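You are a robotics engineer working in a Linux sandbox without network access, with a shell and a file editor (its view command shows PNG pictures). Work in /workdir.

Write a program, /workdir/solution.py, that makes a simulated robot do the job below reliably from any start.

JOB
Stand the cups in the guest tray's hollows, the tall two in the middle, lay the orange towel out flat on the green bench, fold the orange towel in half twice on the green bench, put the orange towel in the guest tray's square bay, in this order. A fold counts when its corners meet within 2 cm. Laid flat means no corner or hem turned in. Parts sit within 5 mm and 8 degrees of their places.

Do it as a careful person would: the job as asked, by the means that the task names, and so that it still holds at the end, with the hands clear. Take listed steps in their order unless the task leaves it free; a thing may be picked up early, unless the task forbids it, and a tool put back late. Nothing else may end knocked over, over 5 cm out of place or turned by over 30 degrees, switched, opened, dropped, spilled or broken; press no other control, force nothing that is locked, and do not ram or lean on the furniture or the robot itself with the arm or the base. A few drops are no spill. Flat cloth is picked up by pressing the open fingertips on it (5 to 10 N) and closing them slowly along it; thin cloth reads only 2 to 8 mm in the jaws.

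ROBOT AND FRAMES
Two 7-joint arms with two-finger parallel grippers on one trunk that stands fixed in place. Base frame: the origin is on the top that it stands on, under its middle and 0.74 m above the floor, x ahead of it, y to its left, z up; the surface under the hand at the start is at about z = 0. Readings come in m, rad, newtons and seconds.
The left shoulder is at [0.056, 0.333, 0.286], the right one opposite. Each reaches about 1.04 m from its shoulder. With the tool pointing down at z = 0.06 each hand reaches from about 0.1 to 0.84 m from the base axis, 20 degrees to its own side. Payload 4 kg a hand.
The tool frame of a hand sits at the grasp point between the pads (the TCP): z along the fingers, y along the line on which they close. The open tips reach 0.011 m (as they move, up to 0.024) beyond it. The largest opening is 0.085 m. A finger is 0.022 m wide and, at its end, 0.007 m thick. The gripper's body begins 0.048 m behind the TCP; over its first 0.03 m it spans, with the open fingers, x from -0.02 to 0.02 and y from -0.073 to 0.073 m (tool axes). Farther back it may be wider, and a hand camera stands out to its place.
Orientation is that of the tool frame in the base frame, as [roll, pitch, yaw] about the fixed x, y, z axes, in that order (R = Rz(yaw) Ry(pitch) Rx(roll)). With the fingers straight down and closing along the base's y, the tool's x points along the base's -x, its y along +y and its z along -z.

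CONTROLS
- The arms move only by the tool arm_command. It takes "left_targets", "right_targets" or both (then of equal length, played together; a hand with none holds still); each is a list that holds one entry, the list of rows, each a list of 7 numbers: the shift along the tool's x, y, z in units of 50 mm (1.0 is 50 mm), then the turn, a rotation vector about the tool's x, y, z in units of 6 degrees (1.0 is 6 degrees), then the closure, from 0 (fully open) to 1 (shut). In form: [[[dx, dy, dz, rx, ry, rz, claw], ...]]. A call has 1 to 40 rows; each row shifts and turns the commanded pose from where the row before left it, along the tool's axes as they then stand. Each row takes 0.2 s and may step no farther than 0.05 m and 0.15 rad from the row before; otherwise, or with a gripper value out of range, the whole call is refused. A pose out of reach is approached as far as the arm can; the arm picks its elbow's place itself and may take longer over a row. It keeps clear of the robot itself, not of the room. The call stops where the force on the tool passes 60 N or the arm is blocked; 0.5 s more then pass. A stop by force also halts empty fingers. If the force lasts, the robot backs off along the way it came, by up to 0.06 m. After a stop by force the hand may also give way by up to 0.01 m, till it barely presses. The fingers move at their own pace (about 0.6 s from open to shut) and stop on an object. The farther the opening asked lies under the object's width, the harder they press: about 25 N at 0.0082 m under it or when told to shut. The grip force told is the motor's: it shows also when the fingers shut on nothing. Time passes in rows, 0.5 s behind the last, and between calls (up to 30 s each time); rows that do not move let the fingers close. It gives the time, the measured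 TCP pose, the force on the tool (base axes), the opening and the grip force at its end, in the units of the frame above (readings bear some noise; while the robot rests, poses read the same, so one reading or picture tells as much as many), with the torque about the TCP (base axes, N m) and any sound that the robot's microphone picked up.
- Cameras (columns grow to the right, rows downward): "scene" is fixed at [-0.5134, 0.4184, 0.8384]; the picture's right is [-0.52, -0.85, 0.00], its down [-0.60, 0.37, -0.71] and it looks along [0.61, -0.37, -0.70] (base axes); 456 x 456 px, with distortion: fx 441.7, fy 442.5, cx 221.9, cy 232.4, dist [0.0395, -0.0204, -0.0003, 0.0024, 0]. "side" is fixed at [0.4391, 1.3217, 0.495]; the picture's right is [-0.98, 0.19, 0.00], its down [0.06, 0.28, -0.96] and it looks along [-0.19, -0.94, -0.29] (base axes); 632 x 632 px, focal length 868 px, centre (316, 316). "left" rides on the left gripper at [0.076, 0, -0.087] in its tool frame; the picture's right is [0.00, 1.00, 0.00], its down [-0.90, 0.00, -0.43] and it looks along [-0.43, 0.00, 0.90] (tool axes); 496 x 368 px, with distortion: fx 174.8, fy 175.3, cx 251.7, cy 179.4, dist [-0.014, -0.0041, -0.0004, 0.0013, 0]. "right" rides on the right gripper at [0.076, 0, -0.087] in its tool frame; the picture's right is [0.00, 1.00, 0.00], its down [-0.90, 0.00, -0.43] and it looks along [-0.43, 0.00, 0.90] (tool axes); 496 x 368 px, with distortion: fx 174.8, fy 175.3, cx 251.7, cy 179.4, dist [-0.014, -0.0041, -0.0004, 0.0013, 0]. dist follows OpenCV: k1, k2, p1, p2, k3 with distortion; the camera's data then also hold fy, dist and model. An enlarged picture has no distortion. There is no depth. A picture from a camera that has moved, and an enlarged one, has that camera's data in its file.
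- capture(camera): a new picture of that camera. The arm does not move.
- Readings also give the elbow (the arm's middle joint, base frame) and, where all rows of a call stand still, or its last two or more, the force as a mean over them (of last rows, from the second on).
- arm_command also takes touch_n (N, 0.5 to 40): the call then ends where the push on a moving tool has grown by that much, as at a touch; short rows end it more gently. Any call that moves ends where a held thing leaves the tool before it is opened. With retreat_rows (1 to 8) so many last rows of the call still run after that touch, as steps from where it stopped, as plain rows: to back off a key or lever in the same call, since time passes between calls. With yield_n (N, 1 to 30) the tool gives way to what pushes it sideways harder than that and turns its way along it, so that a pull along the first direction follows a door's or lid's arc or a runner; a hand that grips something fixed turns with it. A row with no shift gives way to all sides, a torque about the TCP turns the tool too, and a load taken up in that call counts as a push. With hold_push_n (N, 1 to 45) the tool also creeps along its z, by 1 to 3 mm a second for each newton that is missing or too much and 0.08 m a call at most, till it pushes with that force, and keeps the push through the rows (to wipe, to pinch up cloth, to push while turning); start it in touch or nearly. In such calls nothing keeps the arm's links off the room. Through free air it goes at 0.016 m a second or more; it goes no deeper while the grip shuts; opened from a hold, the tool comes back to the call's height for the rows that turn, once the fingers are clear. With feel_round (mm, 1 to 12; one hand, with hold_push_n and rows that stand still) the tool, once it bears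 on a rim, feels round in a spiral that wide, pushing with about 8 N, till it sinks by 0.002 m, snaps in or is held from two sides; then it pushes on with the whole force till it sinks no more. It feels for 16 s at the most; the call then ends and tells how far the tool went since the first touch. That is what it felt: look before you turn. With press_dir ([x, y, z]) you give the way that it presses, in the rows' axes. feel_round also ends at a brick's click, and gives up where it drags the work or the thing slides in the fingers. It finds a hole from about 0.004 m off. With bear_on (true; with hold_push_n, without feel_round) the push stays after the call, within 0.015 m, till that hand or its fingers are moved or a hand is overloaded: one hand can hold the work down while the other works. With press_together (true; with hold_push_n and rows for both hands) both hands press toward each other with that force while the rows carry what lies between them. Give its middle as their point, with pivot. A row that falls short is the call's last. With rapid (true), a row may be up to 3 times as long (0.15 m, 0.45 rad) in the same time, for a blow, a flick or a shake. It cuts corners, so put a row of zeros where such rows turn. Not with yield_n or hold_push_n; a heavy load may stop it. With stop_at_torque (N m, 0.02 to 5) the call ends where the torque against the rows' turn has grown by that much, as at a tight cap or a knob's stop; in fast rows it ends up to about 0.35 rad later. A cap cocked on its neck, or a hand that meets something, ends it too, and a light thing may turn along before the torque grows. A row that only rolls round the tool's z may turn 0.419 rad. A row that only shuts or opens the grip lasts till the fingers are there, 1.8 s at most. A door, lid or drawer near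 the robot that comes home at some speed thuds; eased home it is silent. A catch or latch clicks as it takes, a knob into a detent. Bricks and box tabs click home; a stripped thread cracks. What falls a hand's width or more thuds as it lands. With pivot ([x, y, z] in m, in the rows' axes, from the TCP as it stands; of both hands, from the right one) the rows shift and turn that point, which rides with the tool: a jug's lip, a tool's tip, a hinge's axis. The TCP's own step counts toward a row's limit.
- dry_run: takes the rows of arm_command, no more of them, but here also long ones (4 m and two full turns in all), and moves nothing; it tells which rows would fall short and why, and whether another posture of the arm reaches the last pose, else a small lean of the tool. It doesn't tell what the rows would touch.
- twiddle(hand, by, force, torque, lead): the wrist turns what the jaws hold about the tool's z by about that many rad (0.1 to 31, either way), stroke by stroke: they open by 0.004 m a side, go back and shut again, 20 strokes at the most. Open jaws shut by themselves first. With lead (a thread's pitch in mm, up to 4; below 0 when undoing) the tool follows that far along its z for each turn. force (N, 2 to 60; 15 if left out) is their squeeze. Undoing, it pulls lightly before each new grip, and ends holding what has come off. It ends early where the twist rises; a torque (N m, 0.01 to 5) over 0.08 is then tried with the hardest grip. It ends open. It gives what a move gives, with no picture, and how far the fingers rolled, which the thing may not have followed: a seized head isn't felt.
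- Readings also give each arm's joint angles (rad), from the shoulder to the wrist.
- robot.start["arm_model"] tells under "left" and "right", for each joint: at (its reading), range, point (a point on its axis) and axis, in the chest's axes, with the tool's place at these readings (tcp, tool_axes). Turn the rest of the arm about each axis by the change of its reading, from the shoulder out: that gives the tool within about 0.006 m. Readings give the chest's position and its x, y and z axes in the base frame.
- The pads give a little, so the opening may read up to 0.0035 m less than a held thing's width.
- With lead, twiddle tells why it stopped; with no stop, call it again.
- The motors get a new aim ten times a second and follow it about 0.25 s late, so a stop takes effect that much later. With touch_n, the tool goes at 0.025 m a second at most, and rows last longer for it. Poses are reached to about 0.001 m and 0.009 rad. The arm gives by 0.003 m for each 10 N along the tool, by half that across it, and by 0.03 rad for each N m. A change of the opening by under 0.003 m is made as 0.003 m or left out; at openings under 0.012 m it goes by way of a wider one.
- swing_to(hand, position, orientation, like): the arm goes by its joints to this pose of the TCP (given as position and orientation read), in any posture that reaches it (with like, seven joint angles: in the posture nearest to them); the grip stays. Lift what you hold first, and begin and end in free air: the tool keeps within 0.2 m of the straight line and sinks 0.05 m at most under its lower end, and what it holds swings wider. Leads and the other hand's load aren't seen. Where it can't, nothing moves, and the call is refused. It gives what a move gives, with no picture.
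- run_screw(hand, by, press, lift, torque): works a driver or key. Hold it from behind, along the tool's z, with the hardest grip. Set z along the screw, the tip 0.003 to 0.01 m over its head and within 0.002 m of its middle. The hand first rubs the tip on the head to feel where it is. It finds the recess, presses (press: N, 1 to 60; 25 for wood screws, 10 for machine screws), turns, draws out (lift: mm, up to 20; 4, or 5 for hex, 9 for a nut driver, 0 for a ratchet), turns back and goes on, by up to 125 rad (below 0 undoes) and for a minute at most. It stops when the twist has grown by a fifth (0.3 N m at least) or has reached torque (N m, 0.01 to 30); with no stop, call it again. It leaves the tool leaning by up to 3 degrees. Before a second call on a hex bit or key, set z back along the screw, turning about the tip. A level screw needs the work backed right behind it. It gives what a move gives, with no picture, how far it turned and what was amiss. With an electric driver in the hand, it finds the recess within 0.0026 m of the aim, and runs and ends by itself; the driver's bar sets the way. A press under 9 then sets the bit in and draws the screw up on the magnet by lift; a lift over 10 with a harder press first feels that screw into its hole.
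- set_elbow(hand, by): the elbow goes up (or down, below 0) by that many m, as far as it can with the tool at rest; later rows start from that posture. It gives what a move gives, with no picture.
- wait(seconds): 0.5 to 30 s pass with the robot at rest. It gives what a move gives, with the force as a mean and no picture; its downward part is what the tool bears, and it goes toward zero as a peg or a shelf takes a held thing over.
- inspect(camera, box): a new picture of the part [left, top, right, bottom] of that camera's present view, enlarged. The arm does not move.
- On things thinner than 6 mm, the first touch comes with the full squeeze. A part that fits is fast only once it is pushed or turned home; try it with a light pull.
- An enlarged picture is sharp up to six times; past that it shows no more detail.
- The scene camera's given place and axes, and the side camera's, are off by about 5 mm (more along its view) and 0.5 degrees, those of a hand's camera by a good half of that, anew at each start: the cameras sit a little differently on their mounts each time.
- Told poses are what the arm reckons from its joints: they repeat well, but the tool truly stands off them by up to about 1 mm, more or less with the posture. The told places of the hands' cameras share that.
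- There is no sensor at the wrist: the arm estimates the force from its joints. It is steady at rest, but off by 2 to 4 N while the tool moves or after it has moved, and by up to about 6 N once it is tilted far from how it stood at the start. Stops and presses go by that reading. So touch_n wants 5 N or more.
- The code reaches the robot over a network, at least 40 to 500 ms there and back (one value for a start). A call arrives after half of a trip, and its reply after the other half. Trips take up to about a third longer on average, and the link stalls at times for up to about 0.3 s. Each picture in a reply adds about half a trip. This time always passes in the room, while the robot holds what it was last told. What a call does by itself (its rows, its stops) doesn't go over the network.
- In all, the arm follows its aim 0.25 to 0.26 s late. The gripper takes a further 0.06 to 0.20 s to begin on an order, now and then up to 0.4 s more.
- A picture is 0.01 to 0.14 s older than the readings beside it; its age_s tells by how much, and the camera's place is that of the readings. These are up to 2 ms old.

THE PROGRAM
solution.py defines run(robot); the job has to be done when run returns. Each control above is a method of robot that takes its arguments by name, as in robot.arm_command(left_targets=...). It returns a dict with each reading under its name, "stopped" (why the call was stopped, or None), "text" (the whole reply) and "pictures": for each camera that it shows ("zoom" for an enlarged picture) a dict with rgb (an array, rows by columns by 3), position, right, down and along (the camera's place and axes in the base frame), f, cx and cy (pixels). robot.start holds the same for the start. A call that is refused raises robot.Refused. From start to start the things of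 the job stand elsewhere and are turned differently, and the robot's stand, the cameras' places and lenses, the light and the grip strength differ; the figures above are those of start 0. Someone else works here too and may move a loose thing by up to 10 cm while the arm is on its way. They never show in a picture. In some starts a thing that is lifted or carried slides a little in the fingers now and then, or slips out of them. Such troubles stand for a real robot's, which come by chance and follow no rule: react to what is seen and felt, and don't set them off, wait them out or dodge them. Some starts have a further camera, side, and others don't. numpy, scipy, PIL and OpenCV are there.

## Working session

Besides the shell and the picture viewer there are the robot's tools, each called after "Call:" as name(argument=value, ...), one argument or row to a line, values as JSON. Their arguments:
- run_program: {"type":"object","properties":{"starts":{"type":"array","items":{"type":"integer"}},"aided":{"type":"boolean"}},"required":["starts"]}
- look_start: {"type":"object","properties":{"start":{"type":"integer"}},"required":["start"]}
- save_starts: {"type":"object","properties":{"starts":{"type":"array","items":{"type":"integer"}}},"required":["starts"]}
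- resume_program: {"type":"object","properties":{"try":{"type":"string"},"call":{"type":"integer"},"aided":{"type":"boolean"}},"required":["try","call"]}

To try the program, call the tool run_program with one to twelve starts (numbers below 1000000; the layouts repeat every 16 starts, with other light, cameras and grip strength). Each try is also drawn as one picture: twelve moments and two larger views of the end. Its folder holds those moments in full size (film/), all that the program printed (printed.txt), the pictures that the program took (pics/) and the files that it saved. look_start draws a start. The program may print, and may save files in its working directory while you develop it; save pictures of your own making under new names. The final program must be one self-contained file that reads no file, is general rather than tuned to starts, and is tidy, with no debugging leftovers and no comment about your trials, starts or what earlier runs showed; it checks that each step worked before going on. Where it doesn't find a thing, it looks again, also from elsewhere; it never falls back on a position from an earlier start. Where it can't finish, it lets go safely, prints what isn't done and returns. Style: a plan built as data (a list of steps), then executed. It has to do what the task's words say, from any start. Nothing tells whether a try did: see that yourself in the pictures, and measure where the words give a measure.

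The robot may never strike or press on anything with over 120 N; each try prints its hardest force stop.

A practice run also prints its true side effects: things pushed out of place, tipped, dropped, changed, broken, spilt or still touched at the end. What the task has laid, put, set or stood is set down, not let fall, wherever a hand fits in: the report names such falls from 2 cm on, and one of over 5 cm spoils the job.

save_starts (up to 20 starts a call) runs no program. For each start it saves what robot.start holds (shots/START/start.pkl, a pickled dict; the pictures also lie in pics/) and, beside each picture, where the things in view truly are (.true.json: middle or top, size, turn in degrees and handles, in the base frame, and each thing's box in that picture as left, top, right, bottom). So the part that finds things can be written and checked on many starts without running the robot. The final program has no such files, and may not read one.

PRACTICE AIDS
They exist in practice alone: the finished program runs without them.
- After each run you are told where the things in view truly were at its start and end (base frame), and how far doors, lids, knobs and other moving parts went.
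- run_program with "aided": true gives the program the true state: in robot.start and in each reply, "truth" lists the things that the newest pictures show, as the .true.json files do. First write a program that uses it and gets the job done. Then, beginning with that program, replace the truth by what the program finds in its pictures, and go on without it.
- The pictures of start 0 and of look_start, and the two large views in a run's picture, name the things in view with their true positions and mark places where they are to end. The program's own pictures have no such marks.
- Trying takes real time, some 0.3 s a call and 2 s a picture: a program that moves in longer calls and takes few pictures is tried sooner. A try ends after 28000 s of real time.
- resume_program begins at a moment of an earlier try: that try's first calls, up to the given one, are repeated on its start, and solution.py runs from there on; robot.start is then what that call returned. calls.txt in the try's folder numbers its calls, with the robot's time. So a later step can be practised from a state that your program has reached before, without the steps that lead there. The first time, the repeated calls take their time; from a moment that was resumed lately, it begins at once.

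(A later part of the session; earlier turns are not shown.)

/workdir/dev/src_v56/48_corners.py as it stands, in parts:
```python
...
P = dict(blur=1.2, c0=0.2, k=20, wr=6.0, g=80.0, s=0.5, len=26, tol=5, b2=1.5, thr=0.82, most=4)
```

```bash
cd /workdir; cat dev/trk.py; for k in 259 261 262 263 267; do echo == $k; awk '/DONE fold the towel in half$/{f=1} /RESTART/{f=0; print} f' runs/072_start$k/log.txt | grep -E "^(GAPS|HELD|SIZE|VAR|RESTART)" | cut -c1-150 | head -34; done
```

```text
"""trk.py RUNPREFIX [starts]: corner offsets (x,y,z mm) by corner id relative to the lowest corner after fold 2"""
import sys,re,ast,numpy as np,glob
ds=[d for r in sys.argv[1].split(',') for d in sorted(glob.glob(f'/workdir/runs/{r}*'),key=lambda d:int(d.split('start')[1])) if len(sys.argv)<3 or d.split('start')[1] in sys.argv[2:]]
for d in ds:
    o=None; print(d.split('/')[-1]); ends=None
    for l in open(d+'/log.txt'):
        m=re.match(r'GAPS (\S+) along (\[.*?\]) across (\[.*?\]) (\S+) (\S+) z (\[.*?\])',l)
        if (l.startswith(('HELD','VAR','BAY','TROUBLE','SIZE')) and (o is not None or ends is not None)) or 'Error' in l: print('   ',l.strip())
        if not m: continue
        C=np.array([-np.array(ast.literal_eval(m[3])),ast.literal_eval(m[2]),ast.literal_eval(m[6])]).T
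        if m[1]=='1':
            s=np.argsort(C[:,1]); lo,hi=[p[np.argsort(C[p,2],kind='stable')] for p in (s[:2],s[2:])]; ends=(lo,hi); o=None
            print('  fold1   ',*[(C[p[1]]-C[p[0]]).tolist() for p in ends])
        if m[1]=='2' and o is None:
            if ends is None: o=np.argsort(C[:,2],kind='stable')
            else: b,t=sorted(ends,key=lambda p:C[p,2].mean()); o=[b[0],b[1],t[1],t[0]]
        if o is not None:
            D=C[:,None]-C; print(f'  {m[1]:8s}',C[o[0]].tolist(),*[(C[i]-C[o[0]]).tolist() for i in o[1:]],'top',m[5],f'gap {np.linalg.norm(D,axis=-1).max():.0f}/{np.linalg.norm(D[...,:2],axis=-1).max():.0f}')
== 259
HELD [0.0063]
GAPS pinched along [41, -218, -218, 31] across [-467, -481, -485, -478] 0.48 0.032 z [11, 1, 6, 32]
GAPS end along [-179, -220, -219, -217] across [-468, -481, -485, -476] 0.27 0.034 z [32, 1, 7, 22]
GAPS free along [-211, -220, -219, -220] across [-477, -481, -485, -482] 0.27 0.021 z [17, 1, 5, 8]
GAPS 2 along [-214, -220, -219, -220] across [-480, -481, -485, -482] 0.27 0.018 z [10, 1, 4, 7]
SIZE [140, 139, 141, 139] [3, 4, 3, 4]
HELD [0.0019]
GAPS pinched along [-210, -236, -236, -237] across [-487, -473, -476, -474] 0.26 0.022 z [10, 1, 5, 8]
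GAPS 2 along [-207, -240, -240, -240] across [-491, -471, -475, -473] 0.27 0.02 z [6, 1, 5, 7]
SIZE [136, 153, 153, 133] [2, 17, 2, 0]
HELD [0.0019]
GAPS pinched along [-214, -246, -246, -247] across [-490, -470, -474, -472] 0.26 0.02 z [6, 1, 5, 8]
GAPS 2 along [-216, -250, -250, -251] across [-491, -469, -473, -470] 0.28 0.019 z [7, 1, 5, 8]
SIZE [138, 155, 153, 133] [2, 19, 1, 1]
HELD [0.0019]
GAPS pinched along [-222, -256, -256, -257] across [-490, -468, -471, -469] 0.27 0.019 z [6, 1, 5, 8]
GAPS 2 along [-226, -261, -261, -262] across [-489, -466, -469, -467] 0.28 0.018 z [6, 1, 5, 8]
SIZE [138, 156, 153, 134] [2, 20, 2, 0]
HELD [0.0022]
GAPS pinched along [-233, -266, -267, -267] across [-489, -466, -469, -466] 0.27 0.019 z [6, 1, 5, 8]
GAPS bay along [193, 154, 155, 154] across [-534, -518, -520, -517] 0.28 0.023 z [11, 7, 10, 13]
SIZE [138, 139, 160, 158] [2, 1, 21, 3]
VAR slide
GAPS bay along [191, 155, 156, 155] across [-529, -509, -510, -507] 0.28 0.023 z [13, 7, 10, 13]
SIZE [140, 159, 158, 138] [2, 21, 4, 2]
VAR comb
GAPS bay along [191, 156, 157, 155] across [-527, -507, -509, -505] 0.28 0.022 z [12, 7, 10, 13]
SIZE [139, 160, 158, 138] [2, 21, 3, 2]
VAR comb
GAPS bay along [192, 157, 158, 156] across [-527, -507, -509, -506] 0.28 0.022 z [12, 7, 10, 13]
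SIZE [139, 159, 158, 138] [2, 20, 3, 2]
VAR comb
GAPS bay along [193, 159, 160, 158] across [-526, -506, -507, -504] 0.28 0.022 z [12, 7, 10, 13]
SIZE [139, 160, 158, 138] [2, 22, 4, 2]
== 261
HELD [0.0029]
GAPS pinched along [41, -215, -213, 27] across [-470, -483, -488, -478] 0.47 0.035 z [6, 1, 4, 35]
GAPS end along [-169, -216, -214, -213] across [-466, -483, -487, -474] 0.26 0.037 z [31, 1, 5, 23]
GAPS free along [-209, -217, -214, -219] across [-479, -483, -487, -478] 0.27 0.02 z [19, 1, 3, 4]
GAPS 2 along [-214, -217, -215, -220] across [-480, -483, -487, -478] 0.27 0.017 z [14, 1, 2, 3]
SIZE [139, 142, 134, 138] [6, 3, 2, 3]
HELD [0.0019]
GAPS pinched along [-212, -230, -228, -228] across [-474, -474, -479, -465] 0.25 0.037 z [13, 1, 4, 5]
GAPS 2 along [-212, -237, -235, -233] across [-474, -471, -476, -461] 0.27 0.02 z [12, 1, 4, 6]
SIZE [142, 145, 143, 135] [8, 3, 4, 3]
HELD [0.0024]
GAPS pinched along [-220, -245, -243, -242] across [-475, -471, -475, -461] 0.26 0.028 z [12, 1, 4, 6]
GAPS bay along [188, 159, 162, 159] across [-522, -520, -523, -508] 0.28 0.025 z [16, 7, 10, 12]
SIZE [139, 148, 143, 153] [4, 1, 6, 4]
VAR slide
GAPS bay along [184, 157, 159, 157] across [-519, -515, -519, -504] 0.28 0.024 z [18, 7, 10, 12]
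SIZE [139, 148, 142, 153] [4, 1, 5, 4]
VAR draw 0.025 0.016 0.022 -0.003
GAPS bay along [171, 157, 158, 157] across [-517, -516, -520, -504] 0.27 0.023 z [17, 7, 9, 12]
SIZE [147, 144, 140, 140] [5, 1, 2, 3]
VAR draw 0.014 0.016 0.022 -0.003
GAPS bay along [165, 155, 156, 156] across [-514, -516, -521, -504] 0.27 0.023 z [19, 7, 9, 11]
SIZE [146, 147, 136, 140] [10, 0, 2, 2]
VAR slide
GAPS bay along [172, 161, 161, 162] across [-516, -519, -524, -507] 0.27 0.022 z [19, 7, 9, 12]
SIZE [139, 146, 148, 138] [2, 10, 1, 2]
== 262
HELD [0.0029]
GAPS pinched along [41, -217, -219, 20] across [-452, -463, -466, -465] 0.48 0.033 z [7, 1, 5, 33]
GAPS end along [-175, -218, -220, -213] across [-451, -463, -465, -460] 0.27 0.032 z [32, 1, 6, 28]
GAPS free along [-211, -218, -221, -219] across [-461, -463, -465, -463] 0.27 0.021 z [17, 1, 5, 10]
GAPS 2 along [-232, -233, -235, -234] across [-457, -459, -461, -459] 0.27 0.019 z [12, 1, 4, 8]
SIZE [138, 139, 139, 140] [3, 2, 4, 3]
HELD [0.0041]
GAPS pinched along [-221, -237, -240, -239] across [-474, -459, -462, -460] 0.25 0.031 z [15, 1, 4, 8]
GAPS bay along [197, 178, 176, 174] across [-487, -475, -477, -476] 0.27 0.025 z [14, 7, 9, 15]
SIZE [137, 141, 155, 142] [4, 2, 15, 1]
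VAR slide
GAPS bay along [179, 162, 160, 158] across [-476, -463, -465, -464] 0.26 0.025 z [14, 7, 9, 15]
SIZE [141, 152, 142, 137] [2, 13, 2, 4]
VAR comb
GAPS bay along [179, 164, 162, 160] across [-475, -463, -465, -464] 0.27 0.025 z [15, 7, 9, 15]
SIZE [140, 152, 144, 139] [2, 13, 2, 4]
VAR comb
GAPS bay along [179, 164, 162, 160] across [-475, -462, -465, -464] 0.26 0.025 z [16, 7, 9, 15]
SIZE [140, 153, 145, 138] [2, 14, 3, 3]
VAR draw 0.016 0.016 0.022 -0.003
GAPS bay along [170, 164, 161, 159] across [-473, -462, -466, -464] 0.26 0.024 z [20, 7, 8, 12]
SIZE [140, 149, 144, 139] [2, 11, 4, 4]
== 263
HELD [0.0043]
GAPS pinched along [27, 36, -212, -213] across [-381, -388, -370, -376] 0.44 0.027 z [5, 14, 2, 1]
VAR pleat
GAPS end along [-179, -179, -220, -221] across [-367, -372, -372, -378] 0.26 0.033 z [19, 33, 3, 1]
GAPS free along [-196, -218, -221, -221] across [-362, -362, -372, -378] 0.27 0.022 z [22, 18, 2, 1]
GAPS 2 along [-224, -229, -226, -226] across [-360, -360, -373, -379] 0.27 0.02 z [14, 8, 2, 1]
SIZE [137, 153, 142, 139] [2, 16, 1, 5]
VAR comb
GAPS 2 along [-223, -228, -226, -225] across [-359, -360, -373, -379] 0.27 0.019 z [14, 9, 2, 1]
SIZE [138, 154, 141, 138] [2, 16, 0, 5]
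HELD [0.0036]
GAPS pinched along [-228, -233, -230, -229] across [-361, -362, -375, -381] 0.25 0.027 z [14, 9, 2, 1]
GAPS bay along [170, 167, 166, 167] across [-379, -380, -393, -398] 0.27 0.024 z [21, 15, 8, 7]
SIZE [138, 157, 143, 140] [1, 16, 1, 4]
VAR slide
GAPS bay along [166, 162, 163, 164] across [-378, -379, -393, -397] 0.27 0.024 z [21, 16, 8, 7]
SIZE [138, 157, 144, 141] [1, 17, 1, 4]
== 267
HELD [0.0108]
GAPS pinched along [91, -164, -163, 83] across [-468, -483, -487, -480] 0.47 0.032 z [19, 3, 4, 32]
GAPS end along [9, -165, -164, -149] across [-524, -482, -487, -477] 0.34 0.04 z [1, 4, 6, 40]
GAPS free along [9, -166, -165, -167] across [-524, -482, -487, -475] 0.35 0.035 z [1, 1, 3, 6]
GAPS 2 along [9, -166, -165, -166] across [-524, -482, -487, -475] 0.35 0.034 z [1, 1, 3, 6]
SIZE [140, 110, 243, 198] [3, 1, 41, 1]
RESTART fold the towel in half again
HELD [0.0031]
GAPS pinched along [-166, -158, 88, 85] across [-377, -378, -387, -394] 0.45 0.031 z [5, 17, 13, 12]
GAPS end along [-167, -160, -130, -128] across [-378, -376, -386, -400] 0.23 0.041 z [2, 10, 32, 33]
GAPS free along [-167, -160, -189, -173] across [-378, -374, -376, -377] 0.28 0.02 z [1, 2, 5, 14]
GAPS 2 along [-175, -168, -206, -195] across [-379, -375, -376, -378] 0.28 0.022 z [1, 2, 3, 4]
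SIZE [141, 144, 140, 154] [6, 1, 7, 2]
VAR comb
GAPS 2 along [-176, -169, -207, -198] across [-379, -375, -376, -377] 0.28 0.022 z [1, 2, 2, 3]
SIZE [140, 145, 141, 156] [6, 1, 7, 2]
HELD [0.0043]
GAPS pinched along [-178, -175, -212, -204] across [-375, -374, -375, -376] 0.27 0.027 z [1, 2, 2, 4]
GAPS bay along [247, 249, 212, 217] across [-377, -377, -371, -376] 0.28 0.03 z [7, 9, 7, 14]
SIZE [152, 142, 158, 140] [2, 4, 3, 6]
VAR slide
GAPS bay along [239, 241, 204, 210] across [-384, -384, -383, -387] 0.28 0.029 z [7, 9, 7, 14]
SIZE [153, 141, 157, 141] [2, 4, 1, 7]
VAR comb
GAPS bay along [238, 240, 202, 206] across [-381, -380, -378, -379] 0.28 0.028 z [7, 8, 7, 17]
SIZE [152, 142, 160, 141] [2, 5, 3, 6]
VAR slide
GAPS bay along [238, 240, 202, 206] across [-385, -384, -384, -384] 0.29 0.028 z [7, 9, 7, 17]
SIZE [141, 151, 143, 159] [6, 2, 5, 2]
```

```bash
cd /workdir; cat > dev/carry.py <<'EOF'
import sys,re,ast,glob,numpy as np
def G(l):
    m=re.match(r'GAPS (\S+) along (\[.*?\]) across (\[.*?\]) (\S+) (\S+) z (\[.*?\])',l)
    return np.array([-np.array(ast.literal_eval(m[3])),ast.literal_eval(m[2]),ast.literal_eval(m[6])]).T,m[5]
for d in [d for r in sys.argv[1].split(',') for d in sorted(glob.glob(f'/workdir/runs/{r}_*'))]:
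    L=open(d+'/log.txt').read().split('\n'); last=None; st=False; w2=None
    for i,l in enumerate(L):
        if l.startswith('GAPS 1'): st=False
        if l.startswith('HELD') and not st: w2=l[5:]
        if l.startswith('GAPS 2'): last,top=G(l); st=True
        if st and l.startswith('HELD') and L[i+1].startswith('GAPS pinched'):
            C,t2=G(L[i+1]); o=np.argsort(last[:,2],kind='stable'); D=(C-last)[o][:,:2]
            T=[x for x in L[i-5:i] if x.startswith('  t')][-2:]
            F=[re.search(r'F(\[.*?\])',x)[1] for x in T]; P=[ast.literal_eval(re.search(r'l (\[.*?\])',x)[1]) for x in T]; g=re.search(r' g([\d.]+)',T[-1])[1]; q=re.search(r' q(\[.*?\])',T[-1])[1]
            n=next((G(x)[0] for x in L[i+2:] if x.startswith('GAPS')),None)
            gap=lambda C:np.linalg.norm(C[:,None]-C,axis=-1).max()
            print(d.split('/')[-1][:3],d.split('start')[1].rjust(3),'w2',w2,l[5:].ljust(8),'x',last[o[0],0],'low',D[0].tolist(),'rel',(D[1:]-D[0]).tolist(),'top',top,t2,'F',F[0],'z',P[0][2],'g',g,f'gap {gap(last):.0f}->{gap(n):.0f}')
        if l.startswith(('GAPS bay','RESTART')): st=False
EOF
python3 dev/carry.py 063,068,069,070,071,072; grep -n "bite" dev/src_v6[378]/50_fold.py dev/src_v70/50_fold.py | grep "rig, bite"
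```

```text
063  76 w2 [0.0037] [0.0044] x 494 low [3, -2] rel [[1, 0], [2, 0], [5, 4]] top 0.034 0.046 F [-0.8,0.4,5.8] z 0.0241 g 23.9 gap 39->33
063  77 w2 [0.0029] [0.0032] x 483 low [0, -5] rel [[0, 0], [-1, 0], [2, 4]] top 0.025 0.036 F [1.9,1.5,5.9] z 0.023 g 44.2 gap 15->15
063  78 w2 [0.0027] [0.0031] x 480 low [-3, -8] rel [[0, 0], [-1, 0], [6, 8]] top 0.028 0.027 F [-0.6,0.1,4.2] z 0.0237 g 8.9 gap 19->15
063  79 w2 [0.0032] [0.006]  x 482 low [1, -5] rel [[0, 0], [-1, 0], [7, 6]] top 0.034 0.029 F [-1.1,0.1,5.8] z 0.0224 g 33.3 gap 12->20
063  80 w2 [0.0028] [0.0031] x 485 low [-5, -10] rel [[1, -1], [0, 0], [5, 9]] top 0.034 0.035 F [0.0,1.4,5.4] z 0.0237 g 28.0 gap 19->17
063  81 w2 [0.0028] [0.0048] x 487 low [4, -1] rel [[-1, 0], [0, -1], [0, 0]] top 0.032 0.033 F [-1.1,1.1,2.5] z 0.0228 g 14.9 gap 15->20
063  83 w2 [0.003] [0.0034] x 485 low [1, -4] rel [[1, 0], [1, 1], [4, 5]] top 0.038 0.032 F [-1.7,2.5,4.4] z 0.0219 g 21.4 gap 16->15
063  84 w2 [0.0033] [0.0036] x 486 low [-3, -7] rel [[0, 1], [-2, 5], [-3, 6]] top 0.03 0.041 F [-1.4,-0.6,5.4] z 0.0238 g 15.6 gap 17->22
063  87 w2 [0.0032] [0.0035] x 485 low [-5, -1] rel [[0, 0], [0, 1], [0, 0]] top 0.029 0.033 F [-2.4,2.8,4.1] z 0.0225 g 26.6 gap 15->19
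068  29 w2 [0.0037, 0.0041] [0.01]   x 485 low [-3, -11] rel [[-1, -1], [-4, -1], [-2, 1]] top 0.017 0.027 F [0.2,-1.2,2.5] z 0.0223 g 23.4 gap 23->19
068  30 w2 [0.0044, 0.0029] [0.0036] x 482 low [0, -4] rel [[-1, 0], [0, 0], [3, 5]] top 0.018 0.025 F [0.3,0.4,5.9] z 0.0237 g 12.3 gap 19->17
068  31 w2 [0.0041, 0.0103] [0.0041] x 489 low [-2, -6] rel [[0, 0], [-2, 1], [0, 0]] top 0.02 0.035 F [-0.2,-0.2,4.0] z 0.0221 g 21.4 gap 22->24
068  32 w2 [0.0036, 0.0031] [0.0036] x 467 low [0, -3] rel [[3, 3], [2, 2], [3, 5]] top 0.027 0.042 F [-0.2,-2.5,5.7] z 0.0239 g 22.2 gap 29->32
068  92 w2 [0.0028, 0.0039] [0.0045] x 369 low [4, -1] rel [[-1, 0], [-1, 0], [0, -1]] top 0.019 0.041 F [-1.2,-0.1,4.0] z 0.0233 g 7.4 gap 22->18
068  93 w2 [0.008, 0.0036] [0.0032] x 488 low [-6, -3] rel [[0, -1], [-1, 0], [4, 6]] top 0.02 0.035 F [1.0,-0.9,4.9] z 0.0221 g 35.1 gap 15->17
068  94 w2 [0.0036, 0.004] [0.004]  x 480 low [-7, -7] rel [[1, -1], [-1, 1], [3, 5]] top 0.019 0.027 F [-3.7,3.2,4.0] z 0.0238 g 12.0 gap 20->20
068  95 w2 [0.0064, 0.0084] [0.0036] x 489 low [-5, -7] rel [[0, -1], [-1, 1], [2, 7]] top 0.02 0.035 F [-1.6,0.9,5.0] z 0.0222 g 35.2 gap 19->23
068  97 w2 [0.004, 0.0092] [0.0048] x 490 low [-6, -10] rel [[0, -1], [0, 0], [-2, 1]] top 0.021 0.027 F [0.3,0.7,4.2] z 0.0224 g 7.7 gap 20->21
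068  98 w2 [0.0036, 0.0101] [0.0032] x 493 low [-1, -10] rel [[1, 0], [-1, 1], [3, 10]] top 0.02 0.029 F [2.1,2.4,5.1] z 0.0236 g 21.2 gap 23->24
068  99 w2 [0.006, 0.0044] [0.004]  x 483 low [-6, -5] rel [[-3, -1], [0, -1], [-4, 0]] top 0.021 0.037 F [-1.0,1.4,4.4] z 0.0226 g 7.8 gap 27->27
069 209 w2 [0.0029] [0.0099] x 486 low [-3, -8] rel [[0, -2], [0, -1], [1, 1]] top 0.019 0.025 F [-1.2,1.4,5.5] z 0.0238 g 22.6 gap 13->16
069 211 w2 [0.0028] [0.0091] x 485 low [-2, -5] rel [[1, -1], [1, 0], [2, 0]] top 0.019 0.029 F [-1.7,-2.6,5.7] z 0.0222 g 26.7 gap 22->51
069 212 w2 [0.0028] [0.0031] x 483 low [-5, -9] rel [[-1, -1], [-1, 0], [4, 7]] top 0.031 0.03 F [-0.8,0.2,5.1] z 0.024 g 23.7 gap 18->18
069 213 w2 [0.008] [0.0072] x 481 low [4, -4] rel [[0, 0], [1, 0], [3, 6]] top 0.024 0.031 F [-1.0,0.2,5.9] z 0.0233 g 28.0 gap 14->21
069 214 w2 [0.0032] [0.0035] x 463 low [1, -6] rel [[0, 0], [1, 0], [8, 8]] top 0.022 0.036 F [1.0,-0.4,5.9] z 0.0231 g 6.1 gap 11->27
069 216 w2 [0.0028] [0.0037] x 484 low [-3, -8] rel [[-1, -1], [0, 0], [4, 8]] top 0.02 0.033 F [-2.3,0.7,6.0] z 0.0241 g 6.8 gap 13->18
069 217 w2 [0.0029] [0.0061] x 460 low [5, -4] rel [[0, 0], [-1, 0], [3, 6]] top 0.023 0.027 F [-2.4,0.0,8.3] z 0.0236 g 6.4 gap 13->22
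069 218 w2 [0.0035] [0.0039] x 483 low [1, 2] rel [[0, -1], [0, -2], [0, 0]] top 0.02 0.036 F [-0.2,1.8,4.2] z 0.0227 g 36.0 gap 11->19
069 219 w2 [0.0029] [0.004]  x 482 low [-5, -11] rel [[-1, -1], [1, -1], [5, 7]] top 0.019 0.032 F [0.2,1.8,4.1] z 0.0224 g 9.3 gap 16->30
070 224 w2 [0.0046] [0.0105] x 481 low [-7, -9] rel [[-3, 1], [-1, 0], [2, 4]] top 0.018 0.026 F [0.4,1.5,5.4] z 0.0241 g 18.5 gap 27->21
070 227 w2 [0.0029] [0.0044] x 483 low [8, 0] rel [[0, 0], [0, 0], [8, 10]] top 0.019 0.025 F [-1.0,2.2,3.2] z 0.0244 g 26.9 gap 11->14
070 228 w2 [0.0044] [0.0032] x 477 low [-4, -8] rel [[-1, -1], [1, 0], [8, 8]] top 0.021 0.025 F [-1.7,1.6,5.3] z 0.0234 g 37.9 gap 20->21
070 229 w2 [0.0048] [0.0037] x 481 low [-7, -7] rel [[0, 0], [-2, 2], [6, 10]] top 0.018 0.027 F [1.3,1.3,5.4] z 0.0245 g 30.0 gap 29->24
070 230 w2 [0.0029] [0.004]  x 459 low [-1, -6] rel [[0, -1], [0, -1], [0, 0]] top 0.019 0.023 F [0.2,1.8,4.1] z 0.0246 g 42.7 gap 14->10
070 231 w2 [0.0032] [0.0041] x 482 low [1, -3] rel [[0, 0], [0, 0], [2, 0]] top 0.017 0.022 F [-1.2,1.2,5.8] z 0.0248 g 33.2 gap 8->8
070 232 w2 [0.0032] [0.0105] x 481 low [-3, -7] rel [[0, 0], [-1, 0], [2, 3]] top 0.018 0.022 F [0.2,-0.3,4.3] z 0.0239 g 18.3 gap 12->21
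070 233 w2 [0.0028] [0.0053] x 460 low [2, -1] rel [[2, 1], [0, 0], [3, 4]] top 0.021 0.026 F [-0.8,1.0,5.0] z 0.0237 g 19.2 gap 18->10
070 234 w2 [0.0027] [0.0039] x 482 low [0, -4] rel [[0, 0], [1, 0], [1, 1]] top 0.02 0.021 F [-0.4,1.9,6.2] z 0.0246 g 41.0 gap 13->10
070 235 w2 [0.0031] [0.0041] x 482 low [-1, -6] rel [[-1, 1], [-1, 1], [-1, 2]] top 0.019 0.023 F [-1.1,1.3,5.5] z 0.0249 g 44.2 gap 21->16
070 237 w2 [0.0032] [0.0032] x 485 low [1, -8] rel [[0, 0], [0, 0], [6, 10]] top 0.017 0.029 F [-2.5,2.2,3.4] z 0.0236 g 22.6 gap 10->16
070 238 w2 [0.0028] [0.0045] x 483 low [0, -6] rel [[-1, -1], [0, 0], [0, 1]] top 0.019 0.023 F [-0.2,-1.5,3.7] z 0.0247 g 27.1 gap 12->10
071 240 w2 [0.0029] [0.0045] x 481 low [-1, -5] rel [[0, 0], [0, 0], [10, 15]] top 0.018 0.025 F [-0.9,-0.7,5.1] z 0.0251 g 25.0 gap 14->17
071 244 w2 [0.0027] [0.006]  x 484 low [-3, -8] rel [[-1, -1], [-1, 0], [1, 2]] top 0.022 0.023 F [-0.5,3.4,4.7] z 0.0247 g 9.1 gap 17->10
071 245 w2 [0.0029] [0.0039] x 482 low [-1, -5] rel [[0, 0], [0, -1], [1, 0]] top 0.02 0.023 F [0.2,1.4,6.1] z 0.025 g 30.5 gap 12->10
071 246 w2 [0.0036] [0.004]  x 461 low [0, -4] rel [[0, 0], [0, 0], [1, 0]] top 0.018 0.025 F [-0.1,0.9,5.1] z 0.025 g 42.9 gap 12->10
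071 249 w2 [0.0027] [0.0015] x 462 low [6, -6] rel [[1, 0], [1, 1], [9, 17]] top 0.02 0.023 F [-2.2,-0.4,6.7] z 0.0249 g 8.1 gap 11->31
071 249 w2 [0.0027] [0.0019] x 465 low [0, -12] rel [[-1, 0], [-1, 0], [1, 0]] top 0.023 0.023 F [-1.9,-0.3,6.3] z 0.0251 g 28.7 gap 31->44
071 251 w2 [0.0029] [0.0045] x 481 low [0, -4] rel [[0, -1], [0, -1], [1, 0]] top 0.019 0.025 F [-2.3,0.1,7.1] z 0.0252 g 19.6 gap 12->11
071 252 w2 [0.0072] [0.0024] x 377 low [0, -9] rel [[0, 0], [-3, 5], [1, 1]] top 0.02 0.022 F [0.8,0.8,5.5] z 0.0248 g 4.1 gap 23->27
071 253 w2 [0.0027] [0.0044] x 483 low [0, -3] rel [[0, -1], [0, -1], [1, 0]] top 0.018 0.025 F [-1.3,1.1,5.7] z 0.0248 g 7.9 gap 12->12
071 254 w2 [0.0028] [0.0036] x 482 low [1, -3] rel [[0, 0], [0, -1], [1, -1]] top 0.018 0.025 F [-0.2,2.8,6.3] z 0.0246 g 30.9 gap 15->12
071 255 w2 [0.0027] [0.0042] x 477 low [-2, -5] rel [[0, 0], [0, 0], [1, 2]] top 0.02 0.022 F [-1.3,1.0,7.3] z 0.0248 g 33.1 gap 16->14
072 256 w2 [0.0027] [0.0036] x 482 low [0, -3] rel [[-1, 0], [0, 0], [1, 0]] top 0.02 0.024 F [-0.2,0.2,5.3] z 0.0243 g 36.4 gap 16->16
072 257 w2 [0.0029] [0.0061] x 475 low [-2, -6] rel [[-1, 0], [-1, 0], [1, 1]] top 0.019 0.022 F [-1.3,1.8,4.7] z 0.0264 g 3.3 gap 15->14
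072 258 w2 [0.0027] [0.0041] x 485 low [1, -4] rel [[-1, -1], [-1, -1], [0, 0]] top 0.02 0.021 F [-1.7,-1.1,7.9] z 0.0258 g 31.8 gap 16->13
072 259 w2 [0.0063] [0.0019] x 481 low [-8, -16] rel [[-1, -1], [0, -1], [15, 20]] top 0.018 0.022 F [0.2,1.1,3.5] z 0.0245 g 18.3 gap 11->39
072 259 w2 [0.0063] [0.0019] x 471 low [-1, -6] rel [[0, 0], [0, -1], [0, -1]] top 0.02 0.02 F [-1.1,1.5,5.4] z 0.0249 g 16.9 gap 39->41
072 259 w2 [0.0063] [0.0019] x 469 low [-1, -6] rel [[-1, 0], [0, 0], [0, 0]] top 0.019 0.019 F [-0.5,1.5,3.8] z 0.0245 g 17.9 gap 41->42
072 259 w2 [0.0063] [0.0022] x 466 low [0, -5] rel [[0, -1], [0, -2], [-1, 0]] top 0.018 0.019 F [-0.4,1.3,5.3] z 0.0247 g 11.9 gap 42->43
072 259 w2 [0.0041] [0.0041] x 376 low [0, -1] rel [[0, 0], [0, -1], [-2, 4]] top 0.025 0.034 F [-0.4,0.9,4.1] z 0.0252 g 40.8 gap 25->30
072 261 w2 [0.0029] [0.0019] x 483 low [-9, -13] rel [[1, 0], [-4, 5], [3, 15]] top 0.017 0.037 F [0.1,1.3,4.4] z 0.0246 g 28.0 gap 14->27
072 261 w2 [0.0029] [0.0024] x 471 low [0, -8] rel [[-1, 0], [0, -1], [1, 0]] top 0.02 0.028 F [0.4,1.6,3.9] z 0.0247 g 8.4 gap 27->32
072 262 w2 [0.0029] [0.0041] x 459 low [0, -4] rel [[1, -1], [1, -1], [17, 15]] top 0.019 0.031 F [1.0,-0.3,5.9] z 0.0249 g 8.7 gap 11->26
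072 263 w2 [0.0043] [0.0036] x 379 low [2, -4] rel [[0, 0], [0, -1], [0, -1]] top 0.019 0.027 F [-1.3,0.5,6.0] z 0.0252 g 37.9 gap 24->24
072 264 w2 [0.003] [0.0041] x 480 low [3, -3] rel [[0, -1], [0, -1], [2, -1]] top 0.022 0.022 F [0.2,-1.2,7.9] z 0.0253 g 29.9 gap 17->15
072 265 w2 [0.0029] [0.004]  x 463 low [-1, -5] rel [[1, 0], [1, 0], [2, 1]] top 0.018 0.026 F [-0.5,-1.8,7.0] z 0.0249 g 30.4 gap 11->9
072 266 w2 [0.0027] [0.0041] x 482 low [0, -5] rel [[0, -1], [0, -1], [1, 0]] top 0.021 0.022 F [-0.8,0.5,7.6] z 0.0247 g 32.3 gap 12->10
072 267 w2 [0.0031] [0.0043] x 379 low [-4, -2] rel [[3, -4], [3, -3], [3, -4]] top 0.022 0.027 F [-0.1,-1.2,4.9] z 0.0248 g 26.2 gap 38->38
072 268 w2 [0.0033] [0.0059] x 485 low [-4, -9] rel [[-1, 0], [0, 0], [2, 3]] top 0.022 0.022 F [-1.3,0.8,6.3] z 0.0239 g 9.2 gap 16->9
dev/src_v63/50_fold.py:158:    rig, bite, aside = job.rig, (0.029, 0.04)[KK % 2], job.laid.onward * 0.025
dev/src_v67/50_fold.py:158:    rig, bite, aside = job.rig, (0.029, 0.04)[KK % 2], job.laid.onward * 0.025
dev/src_v68/50_fold.py:179:    rig, bite, aside = job.rig, (0.029, 0.04)[KK % 2], job.laid.onward * 0.025
dev/src_v70/50_fold.py:165:    rig, bite, aside = job.rig, (0.029, 0.021)[KK // 2 % 2], job.laid.onward * 0.025
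```

```bash
cd /workdir; cat > dev/f2.py <<'EOF'
import sys,re,ast,glob,numpy as np
def G(l):
    m=re.match(r'GAPS (\S+) along (\[.*?\]) across (\[.*?\]) (\S+) (\S+) z (\[.*?\])',l)
    return np.array([-np.array(ast.literal_eval(m[3])),ast.literal_eval(m[2]),ast.literal_eval(m[6])]).T,m[5]
R=[]
for d in [d for r in sys.argv[1].split(',') for d in sorted(glob.glob(f'/workdir/runs/{r}_*'))]:
    L=open(d+'/log.txt').read().split('\n'); st=False; passes=0
    for i,l in enumerate(L):
        if l.startswith('TOWEL hang'): passes+=1
        if l.startswith('GAPS 1'): last,top=G(l); st=True; size=L[i+1][5:]
        if st and l.startswith('HELD') and L[i+1].startswith('GAPS pinched'):
            st=False; s=np.argsort(last[:,1]); lo,hi=[p[np.argsort(last[p,2],kind='stable')] for p in (s[:2],s[2:])]
            on=1 if last[0,0]>420 else -1; M=np.array([on,1,1])
            C,t2=G(L[i+1]); T=[x for x in L[i-5:i] if x.startswith('  t')][-2:]
            F=re.findall(r'F(\[.*?\])',T[0])[1]
            n=next((G(x)[0] for x in L[i+2:] if x.startswith('GAPS 2')),None)
            if n is None: continue
            gap=lambda C:np.linalg.norm(C[:,None]-C,axis=-1).max()
            w=ast.literal_eval(l[5:])[0]; f=lambda v:str((v*M).tolist()).replace(' ','')
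            R.append((w,f"{d.split('/')[-1][:3]} {d.split('start')[1]:>3} w{w*1e4:.0f} on{on:+d} p{passes} top {top} near {f(last[hi[1]]-last[hi[0]])} z{last[hi[0],2]} pinch {f(C[hi[0]]-last[hi[0]])}{f(C[hi[1]]-last[hi[1]])} far{f(C[lo[0]]-last[lo[0]])} F{F} {'PL' if L[i+2].startswith('VAR pleat') else '  '} end {f(n[lo[1]]-n[lo[0]])}{f(n[hi[1]]-n[lo[0]])}{f(n[hi[0]]-n[lo[0]])} gap {gap(n):.0f}"))
for w,r in sorted(R): print(r)
EOF
python3 dev/f2.py 069,070,071,072
```

```text
070 234 w27 on+1 p2 top 0.015 near [3,-7,3] z1 pinch [-8,-23,10][-2,-27,27] far[0,3,0] F[-1.9,-1.1,4.9]    end [3,-2,2][-1,-9,4][-4,-8,9] gap 13
071 244 w27 on+1 p2 top 0.013 near [-3,-1,10] z1 pinch [-12,-16,8][-2,-26,23] far[0,4,0] F[-0.8,0.7,5.8]    end [0,0,2][0,-14,1][-3,-14,9] gap 17
071 249 w27 on+1 p2 top 0.017 near [-3,-6,7] z1 pinch [-15,-19,10][-2,-24,25] far[1,1,0] F[-1.0,-0.2,5.8]    end [3,-2,2][-1,-5,6][-1,1,11] gap 11
071 253 w27 on+1 p2 top 0.013 near [-1,-3,8] z1 pinch [-13,-17,8][-4,-24,24] far[1,2,0] F[1.2,-1.0,4.2]    end [1,2,2][-5,-5,3][-5,0,11] gap 12
071 255 w27 on+1 p2 top 0.017 near [-1,-8,14] z1 pinch [-8,-22,11][6,-34,15] far[1,4,0] F[-1.2,-3.4,5.0]    end [4,1,0][-1,-4,1][-4,-6,12] gap 16
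072 256 w27 on+1 p2 top 0.014 near [-3,-7,13] z1 pinch [-10,-22,6][1,-29,18] far[2,4,-1] F[-0.4,-3.0,5.2]    end [0,0,2][-6,-6,7][-8,-7,15] gap 18
072 258 w27 on+1 p2 top 0.013 near [-4,-7,11] z1 pinch [-11,-21,4][-5,-26,22] far[1,5,0] F[-1.3,-1.4,5.4]    end [0,-1,1][-6,-6,2][-6,-6,13] gap 16
072 266 w27 on+1 p2 top 0.017 near [1,-3,3] z1 pinch [-10,-18,7][-2,-22,26] far[1,3,0] F[0.5,-0.5,6.9]    end [2,-3,1][-2,-8,4][-5,-9,7] gap 12
069 211 w28 on+1 p2 top 0.012 near [-1,-7,4] z1 pinch [-12,-18,4][-4,-20,26] far[1,3,0] F[-0.1,0.8,3.1]    end [2,-1,1][8,10,7][10,16,12] gap 22
069 212 w28 on+1 p2 top 0.014 near [5,-2,6] z1 pinch [-16,-22,13][-4,-30,25] far[0,3,0] F[-1.8,0.5,5.2]    end [8,3,3][-3,-11,4][-8,-2,10] gap 18
069 216 w28 on+1 p2 top 0.015 near [-7,-6,2] z1 pinch [-8,-22,8][4,-29,28] far[1,2,0] F[1.0,0.5,4.4]    end [4,0,1][-4,-7,5][-1,-3,13] gap 13
070 233 w28 on+1 p2 top 0.015 near [1,-5,2] z1 pinch [-10,-21,6][-4,-23,27] far[1,1,1] F[-2.8,-0.9,7.0]    end [3,-2,1][2,-17,0][0,-17,6] gap 18
070 238 w28 on+1 p2 top 0.014 near [-1,-4,11] z1 pinch [-12,-17,9][0,-25,21] far[1,-1,0] F[-1.0,-0.4,4.1]    end [4,0,2][0,-7,1][-2,-7,9] gap 12
071 254 w28 on+1 p2 top 0.013 near [-1,-8,9] z1 pinch [-13,-18,2][-4,-19,22] far[1,3,0] F[-1.9,-0.8,2.7]    end [4,-3,1][-2,-3,3][-3,0,14] gap 15
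069 209 w29 on+1 p2 top 0.015 near [1,-6,9] z1 pinch [-12,-18,3][-3,-20,20] far[1,5,0] F[-1.7,0.0,7.5]    end [4,1,2][3,-1,2][2,-1,13] gap 13
069 217 w29 on+1 p2 top 0.015 near [-6,4,0] z1 pinch [-3,-24,29][-14,-17,11] far[1,2,0] F[-1.5,0.3,4.3]    end [4,-4,1][4,0,8][12,3,3] gap 13
069 219 w29 on+1 p2 top 0.013 near [2,-5,3] z1 pinch [-10,-19,4][-4,-24,26] far[1,3,1] F[-0.7,-1.3,3.8]    end [5,-2,1][10,5,4][10,9,9] gap 16
070 227 w29 on+1 p2 top 0.014 near [-3,-7,6] z1 pinch [-15,-17,5][-1,-28,23] far[0,-2,0] F[0.9,0.2,7.0]    end [3,-2,1][1,-1,6][1,-2,11] gap 11
070 230 w29 on+1 p2 top 0.014 near [2,-3,6] z1 pinch [-13,-17,8][-1,-30,25] far[0,0,0] F[-0.5,-0.5,4.9]    end [6,0,2][2,-12,3][0,-12,6] gap 14
071 240 w29 on+1 p2 top 0.017 near [-7,-7,3] z1 pinch [-14,-19,7][3,-29,29] far[0,2,0] F[-2.1,2.0,4.6]    end [3,-1,1][1,-5,2][5,-6,12] gap 14
071 245 w29 on+1 p2 top 0.014 near [-3,-4,13] z1 pinch [-14,-19,9][-1,-29,19] far[1,4,0] F[0.2,-0.9,7.7]    end [5,-2,1][0,-7,2][-1,-6,10] gap 12
071 251 w29 on+1 p2 top 0.014 near [4,-4,2] z1 pinch [-8,-23,9][-2,-29,29] far[1,3,0] F[-0.3,0.0,4.4]    end [5,-2,1][0,-7,6][-2,-6,10] gap 12
072 257 w29 on+1 p2 top 0.016 near [5,-7,4] z1 pinch [-15,-21,9][-3,-26,29] far[2,2,0] F[0.3,0.5,4.3]    end [8,-4,3][1,-8,3][-3,-8,13] gap 16
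072 261 w29 on+1 p2 top 0.014 near [-4,-2,11] z1 pinch [-12,-19,5][0,-31,23] far[0,-1,0] F[0.3,-0.5,5.3]    end [4,2,1][-5,-3,2][-3,3,13] gap 14
072 262 w29 on+1 p2 top 0.015 near [3,-3,4] z1 pinch [-11,-19,6][-1,-37,28] far[0,-1,0] F[-0.8,-0.7,3.8]    end [2,-2,3][0,-1,7][-2,1,11] gap 11
072 265 w29 on+1 p2 top 0.013 near [2,-6,3] z1 pinch [-12,-20,4][-4,-26,28] far[1,2,0] F[-1.5,-1.2,6.9]    end [3,-2,1][2,-4,4][0,-4,10] gap 11
072 264 w30 on+1 p2 top 0.014 near [-3,-3,5] z1 pinch [-13,-21,5][0,-33,26] far[0,3,0] F[1.2,0.4,6.2]    end [6,3,4][-6,-8,1][-5,-3,11] gap 17
070 235 w31 on+1 p2 top 0.016 near [5,-4,1] z1 pinch [-8,-22,8][-3,-26,28] far[1,2,0] F[-1.4,-1.9,5.3]    end [4,2,0][-5,-16,5][-6,-14,7] gap 21
072 267 w31 on-1 p3 top 0.018 near [0,-1,2] z1 pinch [-19,-22,11][-12,-18,10] far[2,5,0] F[0.4,-0.4,3.7]    end [4,7,1][3,-31,2][1,-20,3] gap 38
069 214 w32 on+1 p2 top 0.015 near [4,-5,5] z1 pinch [-14,-22,11][-1,-30,23] far[1,3,0] F[-1.1,-0.7,4.8]    end [5,-5,1][3,-6,6][0,0,10] gap 11
070 231 w32 on+1 p2 top 0.016 near [6,-3,1] z1 pinch [-14,-22,15][-3,-33,31] far[0,0,0] F[0.1,-0.5,4.9]    end [3,-4,2][0,-7,3][-3,-3,6] gap 8
070 232 w32 on+1 p2 top 0.016 near [1,-5,1] z1 pinch [-8,-23,9][-2,-28,30] far[1,3,0] F[-0.3,1.0,6.1]    end [5,-5,1][-1,-10,7][-2,-5,10] gap 12
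070 237 w32 on+1 p2 top 0.012 near [-2,-9,11] z1 pinch [-10,-21,5][0,-28,21] far[0,-2,0] F[-0.5,0.8,4.8]    end [1,-3,1][-1,-5,2][-1,-3,10] gap 10
072 268 w33 on+1 p2 top 0.014 near [4,-3,2] z1 pinch [-11,-17,6][-4,-19,25] far[1,3,0] F[-0.2,-0.7,5.5]    end [3,-1,2][2,-11,0][-4,-15,4] gap 16
069 218 w35 on+1 p2 top 0.015 near [0,-2,2] z1 pinch [-13,-19,11][-5,-29,32] far[1,2,0] F[-2.0,-2.6,7.4]    end [4,-2,1][7,-7,4][4,-8,6] gap 11
071 246 w36 on+1 p2 top 0.014 near [1,-5,2] z1 pinch [-12,-19,5][-1,-27,28] far[1,1,0] F[-1.1,-0.5,7.2]    end [5,-4,1][5,-6,6][3,-6,10] gap 12
072 259 w41 on-1 p10 top 0.015 near [6,-16,11] z2 pinch [-10,-22,4][-16,-41,26] far[1,4,0] F[-2.1,-0.9,6.6] PL end [2,-3,1][21,2,0][20,9,12] gap 25
072 263 w43 on-1 p3 top 0.018 near [1,-5,1] z2 pinch [-4,-32,3][-12,-18,11] far[2,5,0] F[-1.1,-3.9,3.3] PL end [6,0,1][19,-3,7][19,2,13] gap 23
070 228 w44 on+1 p2 top 0.012 near [-2,-2,8] z1 pinch [-12,-18,5][-16,-43,28] far[0,1,0] F[0.4,1.2,5.3]    end [2,-1,2][-18,-3,1][-8,2,28] gap 29
070 224 w46 on+1 p2 top 0.014 near [-4,2,0] z1 pinch [-11,-31,42][-16,-23,21] far[1,3,0] F[0.1,-2.9,6.3]    end [5,0,2][-9,-16,8][-11,-22,1] gap 27
070 229 w48 on+1 p2 top 0.015 near [2,-5,12] z1 pinch [-18,-30,16][-11,-57,15] far[1,1,0] F[-0.5,0.6,6.8]    end [2,3,1][-10,-23,5][-13,-18,14] gap 29
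072 259 w63 on+1 p2 top 0.014 near [2,1,4] z1 pinch [-14,-15,10][-5,-26,27] far[0,-1,0] F[-1.2,-0.5,5.6]    end [4,1,3][1,0,6][-1,6,9] gap 11
071 252 w72 on-1 p4 top 0.019 near [0,3,1] z1 pinch [-15,-15,9][-12,-18,15] far[0,1,-1] F[-1.4,-0.1,6.0]    end [1,4,5][-5,-16,14][-1,-5,11] gap 23
069 208 w79 on+1 p2 top 0.016 near [-2,-2,2] z1 pinch [-10,-19,9][-17,-15,15] far[1,3,0] F[0.5,-0.2,4.4]    end [-2,7,14][-21,1,15][43,187,-1] gap 197
069 213 w80 on+1 p2 top 0.014 near [1,-6,6] z1 pinch [-13,-17,9][-8,-24,28] far[1,1,0] F[-2.7,-1.4,4.7]    end [4,-4,0][10,3,2][8,-4,11] gap 14
072 267 w108 on+1 p2 top 0.015 near [6,-3,5] z1 pinch [-13,-20,18][-7,-25,26] far[1,2,0] F[0.3,1.4,4.0]    end [5,1,2][-7,0,5][42,175,0] gap 182
```

```bash
cd /workdir; for r in 072_start259 071_start252 069_start208 069_start213 072_start267 070_start228 070_start224 070_start229 072_start263 072_start266; do echo == $r; awk '/DONE fold the towel in half$/{f=1} /^GAPS 2/{exit} f' runs/$r/log.txt | tail -11 | grep -E "^(  t|GAPS)" | sed 's/.*| r \(\[[^]]*\]\) \(F[^ ]*\) \(w[^ ]*\) \(g[^ ]*\).*/\1 \2 \3 \4/' | head -8 | cut -c1-130; done
```

```text
== 072_start259
GAPS pinched along [41, -218, -218, 31] across [-467, -481, -485, -478] 0.48 0.032 z [11, 1, 6, 32]
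[0.4332,-0.2023,0.0323] F[-1.9,2.0,1.9] w0.003 g18.9
GAPS end along [-179, -220, -219, -217] across [-468, -481, -485, -476] 0.27 0.034 z [32, 1, 7, 22]
[0.4336,-0.2473,0.0983] F[-1.3,-0.3,0.0] w0.02 g0.0
GAPS free along [-211, -220, -219, -220] across [-477, -481, -485, -482] 0.27 0.021 z [17, 1, 5, 8]
[0.4454,-0.2305,0.1038] F[0.7,0.6,-0.1] w0.0 g32.8
[0.3804,-0.4803,0.231] F[-0.4,1.1,-0.3] w0.0847 g0.0
[0.3805,-0.4801,0.2307] F[-0.1,1.1,-0.4] w0.0847 g0.0
== 071_start252
[0.4233,0.0168,0.029] F[0.9,1.1,-0.5] w0.0072 g12.6
GAPS pinched along [-220, 41, 41, -213] across [-377, -393, -390, -382] 0.46 0.028 z [2, 10, 17, 18]
[0.4262,-0.2034,0.032] F[0.7,0.3,0.3] w0.0067 g11.9
GAPS end along [-221, -177, -186, -213] across [-377, -390, -385, -379] 0.25 0.058 z [1, 32, 30, 17]
[0.427,-0.2469,0.0992] F[-0.5,0.9,1.3] w0.0195 g0.1
GAPS free along [-221, -214, -225, -215] across [-377, -381, -387, -377] 0.25 0.027 z [1, 22, 27, 12]
[0.4156,-0.2319,0.1035] F[-2.1,0.3,-1.1] w0.0 g21.4
[0.3802,-0.4803,0.231] F[-0.4,0.6,0.0] w0.0851 g0.0
== 069_start208
GAPS pinched along [40, -215, -209, 42] across [-473, -483, -480, -464] 0.46 0.035 z [10, 2, 17, 18]
[0.4348,-0.1812,0.0393] F[-0.8,1.0,1.3] w0.0079 g27.4
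GAPS end along [-8, -216, -209, -155] across [-514, -483, -482, -460] 0.33 0.044 z [1, 2, 15, 29]
[0.4354,-0.1803,0.1135] F[-1.3,1.2,0.2] w0.03 g0.0
[0.4415,-0.1463,0.1236] F[-0.7,-0.8,-1.2] w0.0 g29.0
GAPS free along [-8, -216, -209, -207] across [-516, -483, -481, -461] 0.34 0.032 z [1, 2, 16, 24]
[0.4441,-0.2273,0.1046] F[1.0,2.3,0.3] w0.0 g28.7
[0.3806,-0.4798,0.2311] F[0.3,0.7,0.8] w0.0852 g0.0
== 069_start213
GAPS pinched along [45, -213, -217, 32] across [-470, -480, -484, -476] 0.48 0.035 z [10, 1, 2, 35]
[0.4399,-0.1945,0.0317] F[-0.9,-0.3,-1.4] w0.0076 g29.6
GAPS end along [-175, -214, -218, -207] across [-483, -480, -484, -480] 0.26 0.046 z [31, 1, 3, 15]
[0.4372,-0.2389,0.0973] F[-1.5,-1.2,0.5] w0.0196 g0.0
[0.4499,-0.1448,0.1249] F[-1.3,-0.4,-1.0] w0.0 g32.6
GAPS free along [-200, -214, -218, -210] across [-486, -480, -484, -484] 0.27 0.029 z [19, 1, 1, 4]
[0.4459,-0.2254,0.1036] F[-1.4,-1.2,-0.3] w0.0 g32.6
[0.3792,-0.4807,0.2307] F[-1.0,0.2,-0.3] w0.0852 g0.1
== 072_start267
GAPS pinched along [91, -164, -163, 83] across [-468, -483, -487, -480] 0.47 0.032 z [19, 3, 4, 32]
[0.4345,-0.151,0.032] F[-0.3,-1.5,2.7] w0.0103 g24.2
GAPS end along [9, -165, -164, -149] across [-524, -482, -487, -477] 0.34 0.04 z [1, 4, 6, 40]
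[0.4353,-0.1967,0.0987] F[-1.3,0.1,-0.5] w0.0204 g0.0
GAPS free along [9, -166, -165, -167] across [-524, -482, -487, -475] 0.35 0.035 z [1, 1, 3, 6]
[0.4473,-0.1806,0.104] F[0.7,0.4,-2.2] w0.0 g18.8
[0.38,-0.4801,0.2305] F[1.5,0.5,-0.3] w0.0852 g0.0
[0.3804,-0.4798,0.2304] F[1.4,0.4,-0.7] w0.0852 g0.0
== 070_start228
[0.4376,0.0186,0.0297] F[-0.1,1.2,-1.4] w0.0044 g37.7
GAPS pinched along [43, -215, -216, 16] across [-472, -483, -485, -466] 0.46 0.037 z [6, 1, 4, 37]
[0.4317,-0.2029,0.0321] F[-0.4,0.8,-1.2] w0.004 g38.0
GAPS end along [-171, -216, -216, -213] across [-464, -483, -484, -459] 0.25 0.039 z [32, 2, 5, 26]
[0.4337,-0.2473,0.0984] F[-0.6,0.2,-1.6] w0.02 g0.0
GAPS free along [-207, -216, -216, -220] across [-474, -483, -485, -466] 0.25 0.032 z [32, 1, 3, 4]
[0.4451,-0.2295,0.1039] F[1.0,0.5,-1.1] w0.0 g29.3
[0.3801,-0.4799,0.2311] F[-0.3,1.7,-0.9] w0.0853 g0.1
== 070_start224
[0.4405,0.0184,0.0303] F[-1.2,-0.2,2.5] w0.0046 g12.9
GAPS pinched along [35, -213, -213, 25] across [-464, -484, -489, -473] 0.46 0.043 z [22, 1, 7, 43]
[0.4328,-0.2075,0.0311] F[1.4,-0.2,-1.0] w0.0032 g21.1
GAPS end along [-187, -214, -213, -222] across [-458, -484, -489, -463] 0.25 0.037 z [37, 1, 7, 36]
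[0.4339,-0.2507,0.0988] F[1.6,0.6,1.1] w0.0199 g0.1
GAPS free along [-219, -214, -213, -235] across [-469, -484, -490, -472] 0.27 0.021 z [20, 1, 4, 10]
[0.446,-0.2326,0.1042] F[-0.1,0.4,-0.7] w0.0 g15.6
[0.38,-0.4796,0.2305] F[1.0,0.0,0.9] w0.0847 g0.1
== 070_start229
[0.4409,0.0177,0.0312] F[0.4,1.2,4.7] w0.0048 g29.5
GAPS pinched along [30, -216, -214, -2] across [-464, -481, -480, -473] 0.45 0.031 z [17, 1, 5, 28]
[0.4309,-0.2046,0.0312] F[4.0,-1.8,2.2] w0.0039 g29.7
GAPS end along [-188, -216, -214, -214] across [-448, -481, -482, -466] 0.25 0.044 z [31, 1, 2, 18]
[0.4323,-0.2489,0.0985] F[3.0,-1.8,0.1] w0.02 g0.0
GAPS free along [-212, -216, -214, -220] across [-463, -481, -483, -470] 0.26 0.028 z [28, 1, 2, 22]
[0.4376,-0.2312,0.104] F[-1.1,-0.2,-0.4] w0.0 g24.0
[0.3798,-0.4797,0.2308] F[2.0,0.4,-0.3] w0.0851 g0.1
== 072_start263
GAPS pinched along [27, 36, -212, -213] across [-381, -388, -370, -376] 0.44 0.027 z [5, 14, 2, 1]
[0.4124,-0.1978,0.0321] F[-3.5,-0.9,-1.3] w0.0041 g37.8
GAPS end along [-179, -179, -220, -221] across [-367, -372, -372, -378] 0.26 0.033 z [19, 33, 3, 1]
[0.4137,-0.2429,0.0988] F[-1.9,-4.1,-3.6] w0.0199 g0.2
GAPS free along [-196, -218, -221, -221] across [-362, -362, -372, -378] 0.27 0.022 z [22, 18, 2, 1]
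[0.4014,-0.227,0.1042] F[-3.5,-1.4,-2.3] w0.0 g30.7
[0.3798,-0.4803,0.2307] F[-2.8,-1.4,-2.1] w0.0852 g0.1
[0.3801,-0.4799,0.2305] F[-2.4,-1.2,-1.9] w0.0852 g0.0
== 072_start266
GAPS pinched along [42, -213, -216, 35] across [-473, -483, -486, -482] 0.46 0.031 z [8, 1, 2, 30]
[0.4359,-0.2013,0.0331] F[4.1,2.0,3.4] w0.0027 g31.7
GAPS end along [-174, -213, -217, -214] across [-469, -483, -485, -478] 0.25 0.034 z [33, 1, 4, 26]
[0.4348,-0.2445,0.0994] F[3.8,1.6,2.4] w0.02 g0.0
GAPS free along [-213, -213, -217, -220] across [-478, -483, -486, -481] 0.26 0.022 z [15, 1, 2, 6]
[0.4481,-0.2299,0.1038] F[2.1,-0.2,-0.6] w0.0 g25.4
[0.3792,-0.4801,0.2307] F[2.0,2.7,-2.0] w0.0853 g0.2
[0.3797,-0.4797,0.2305] F[2.0,2.6,-2.0] w0.0853 g0.1
```

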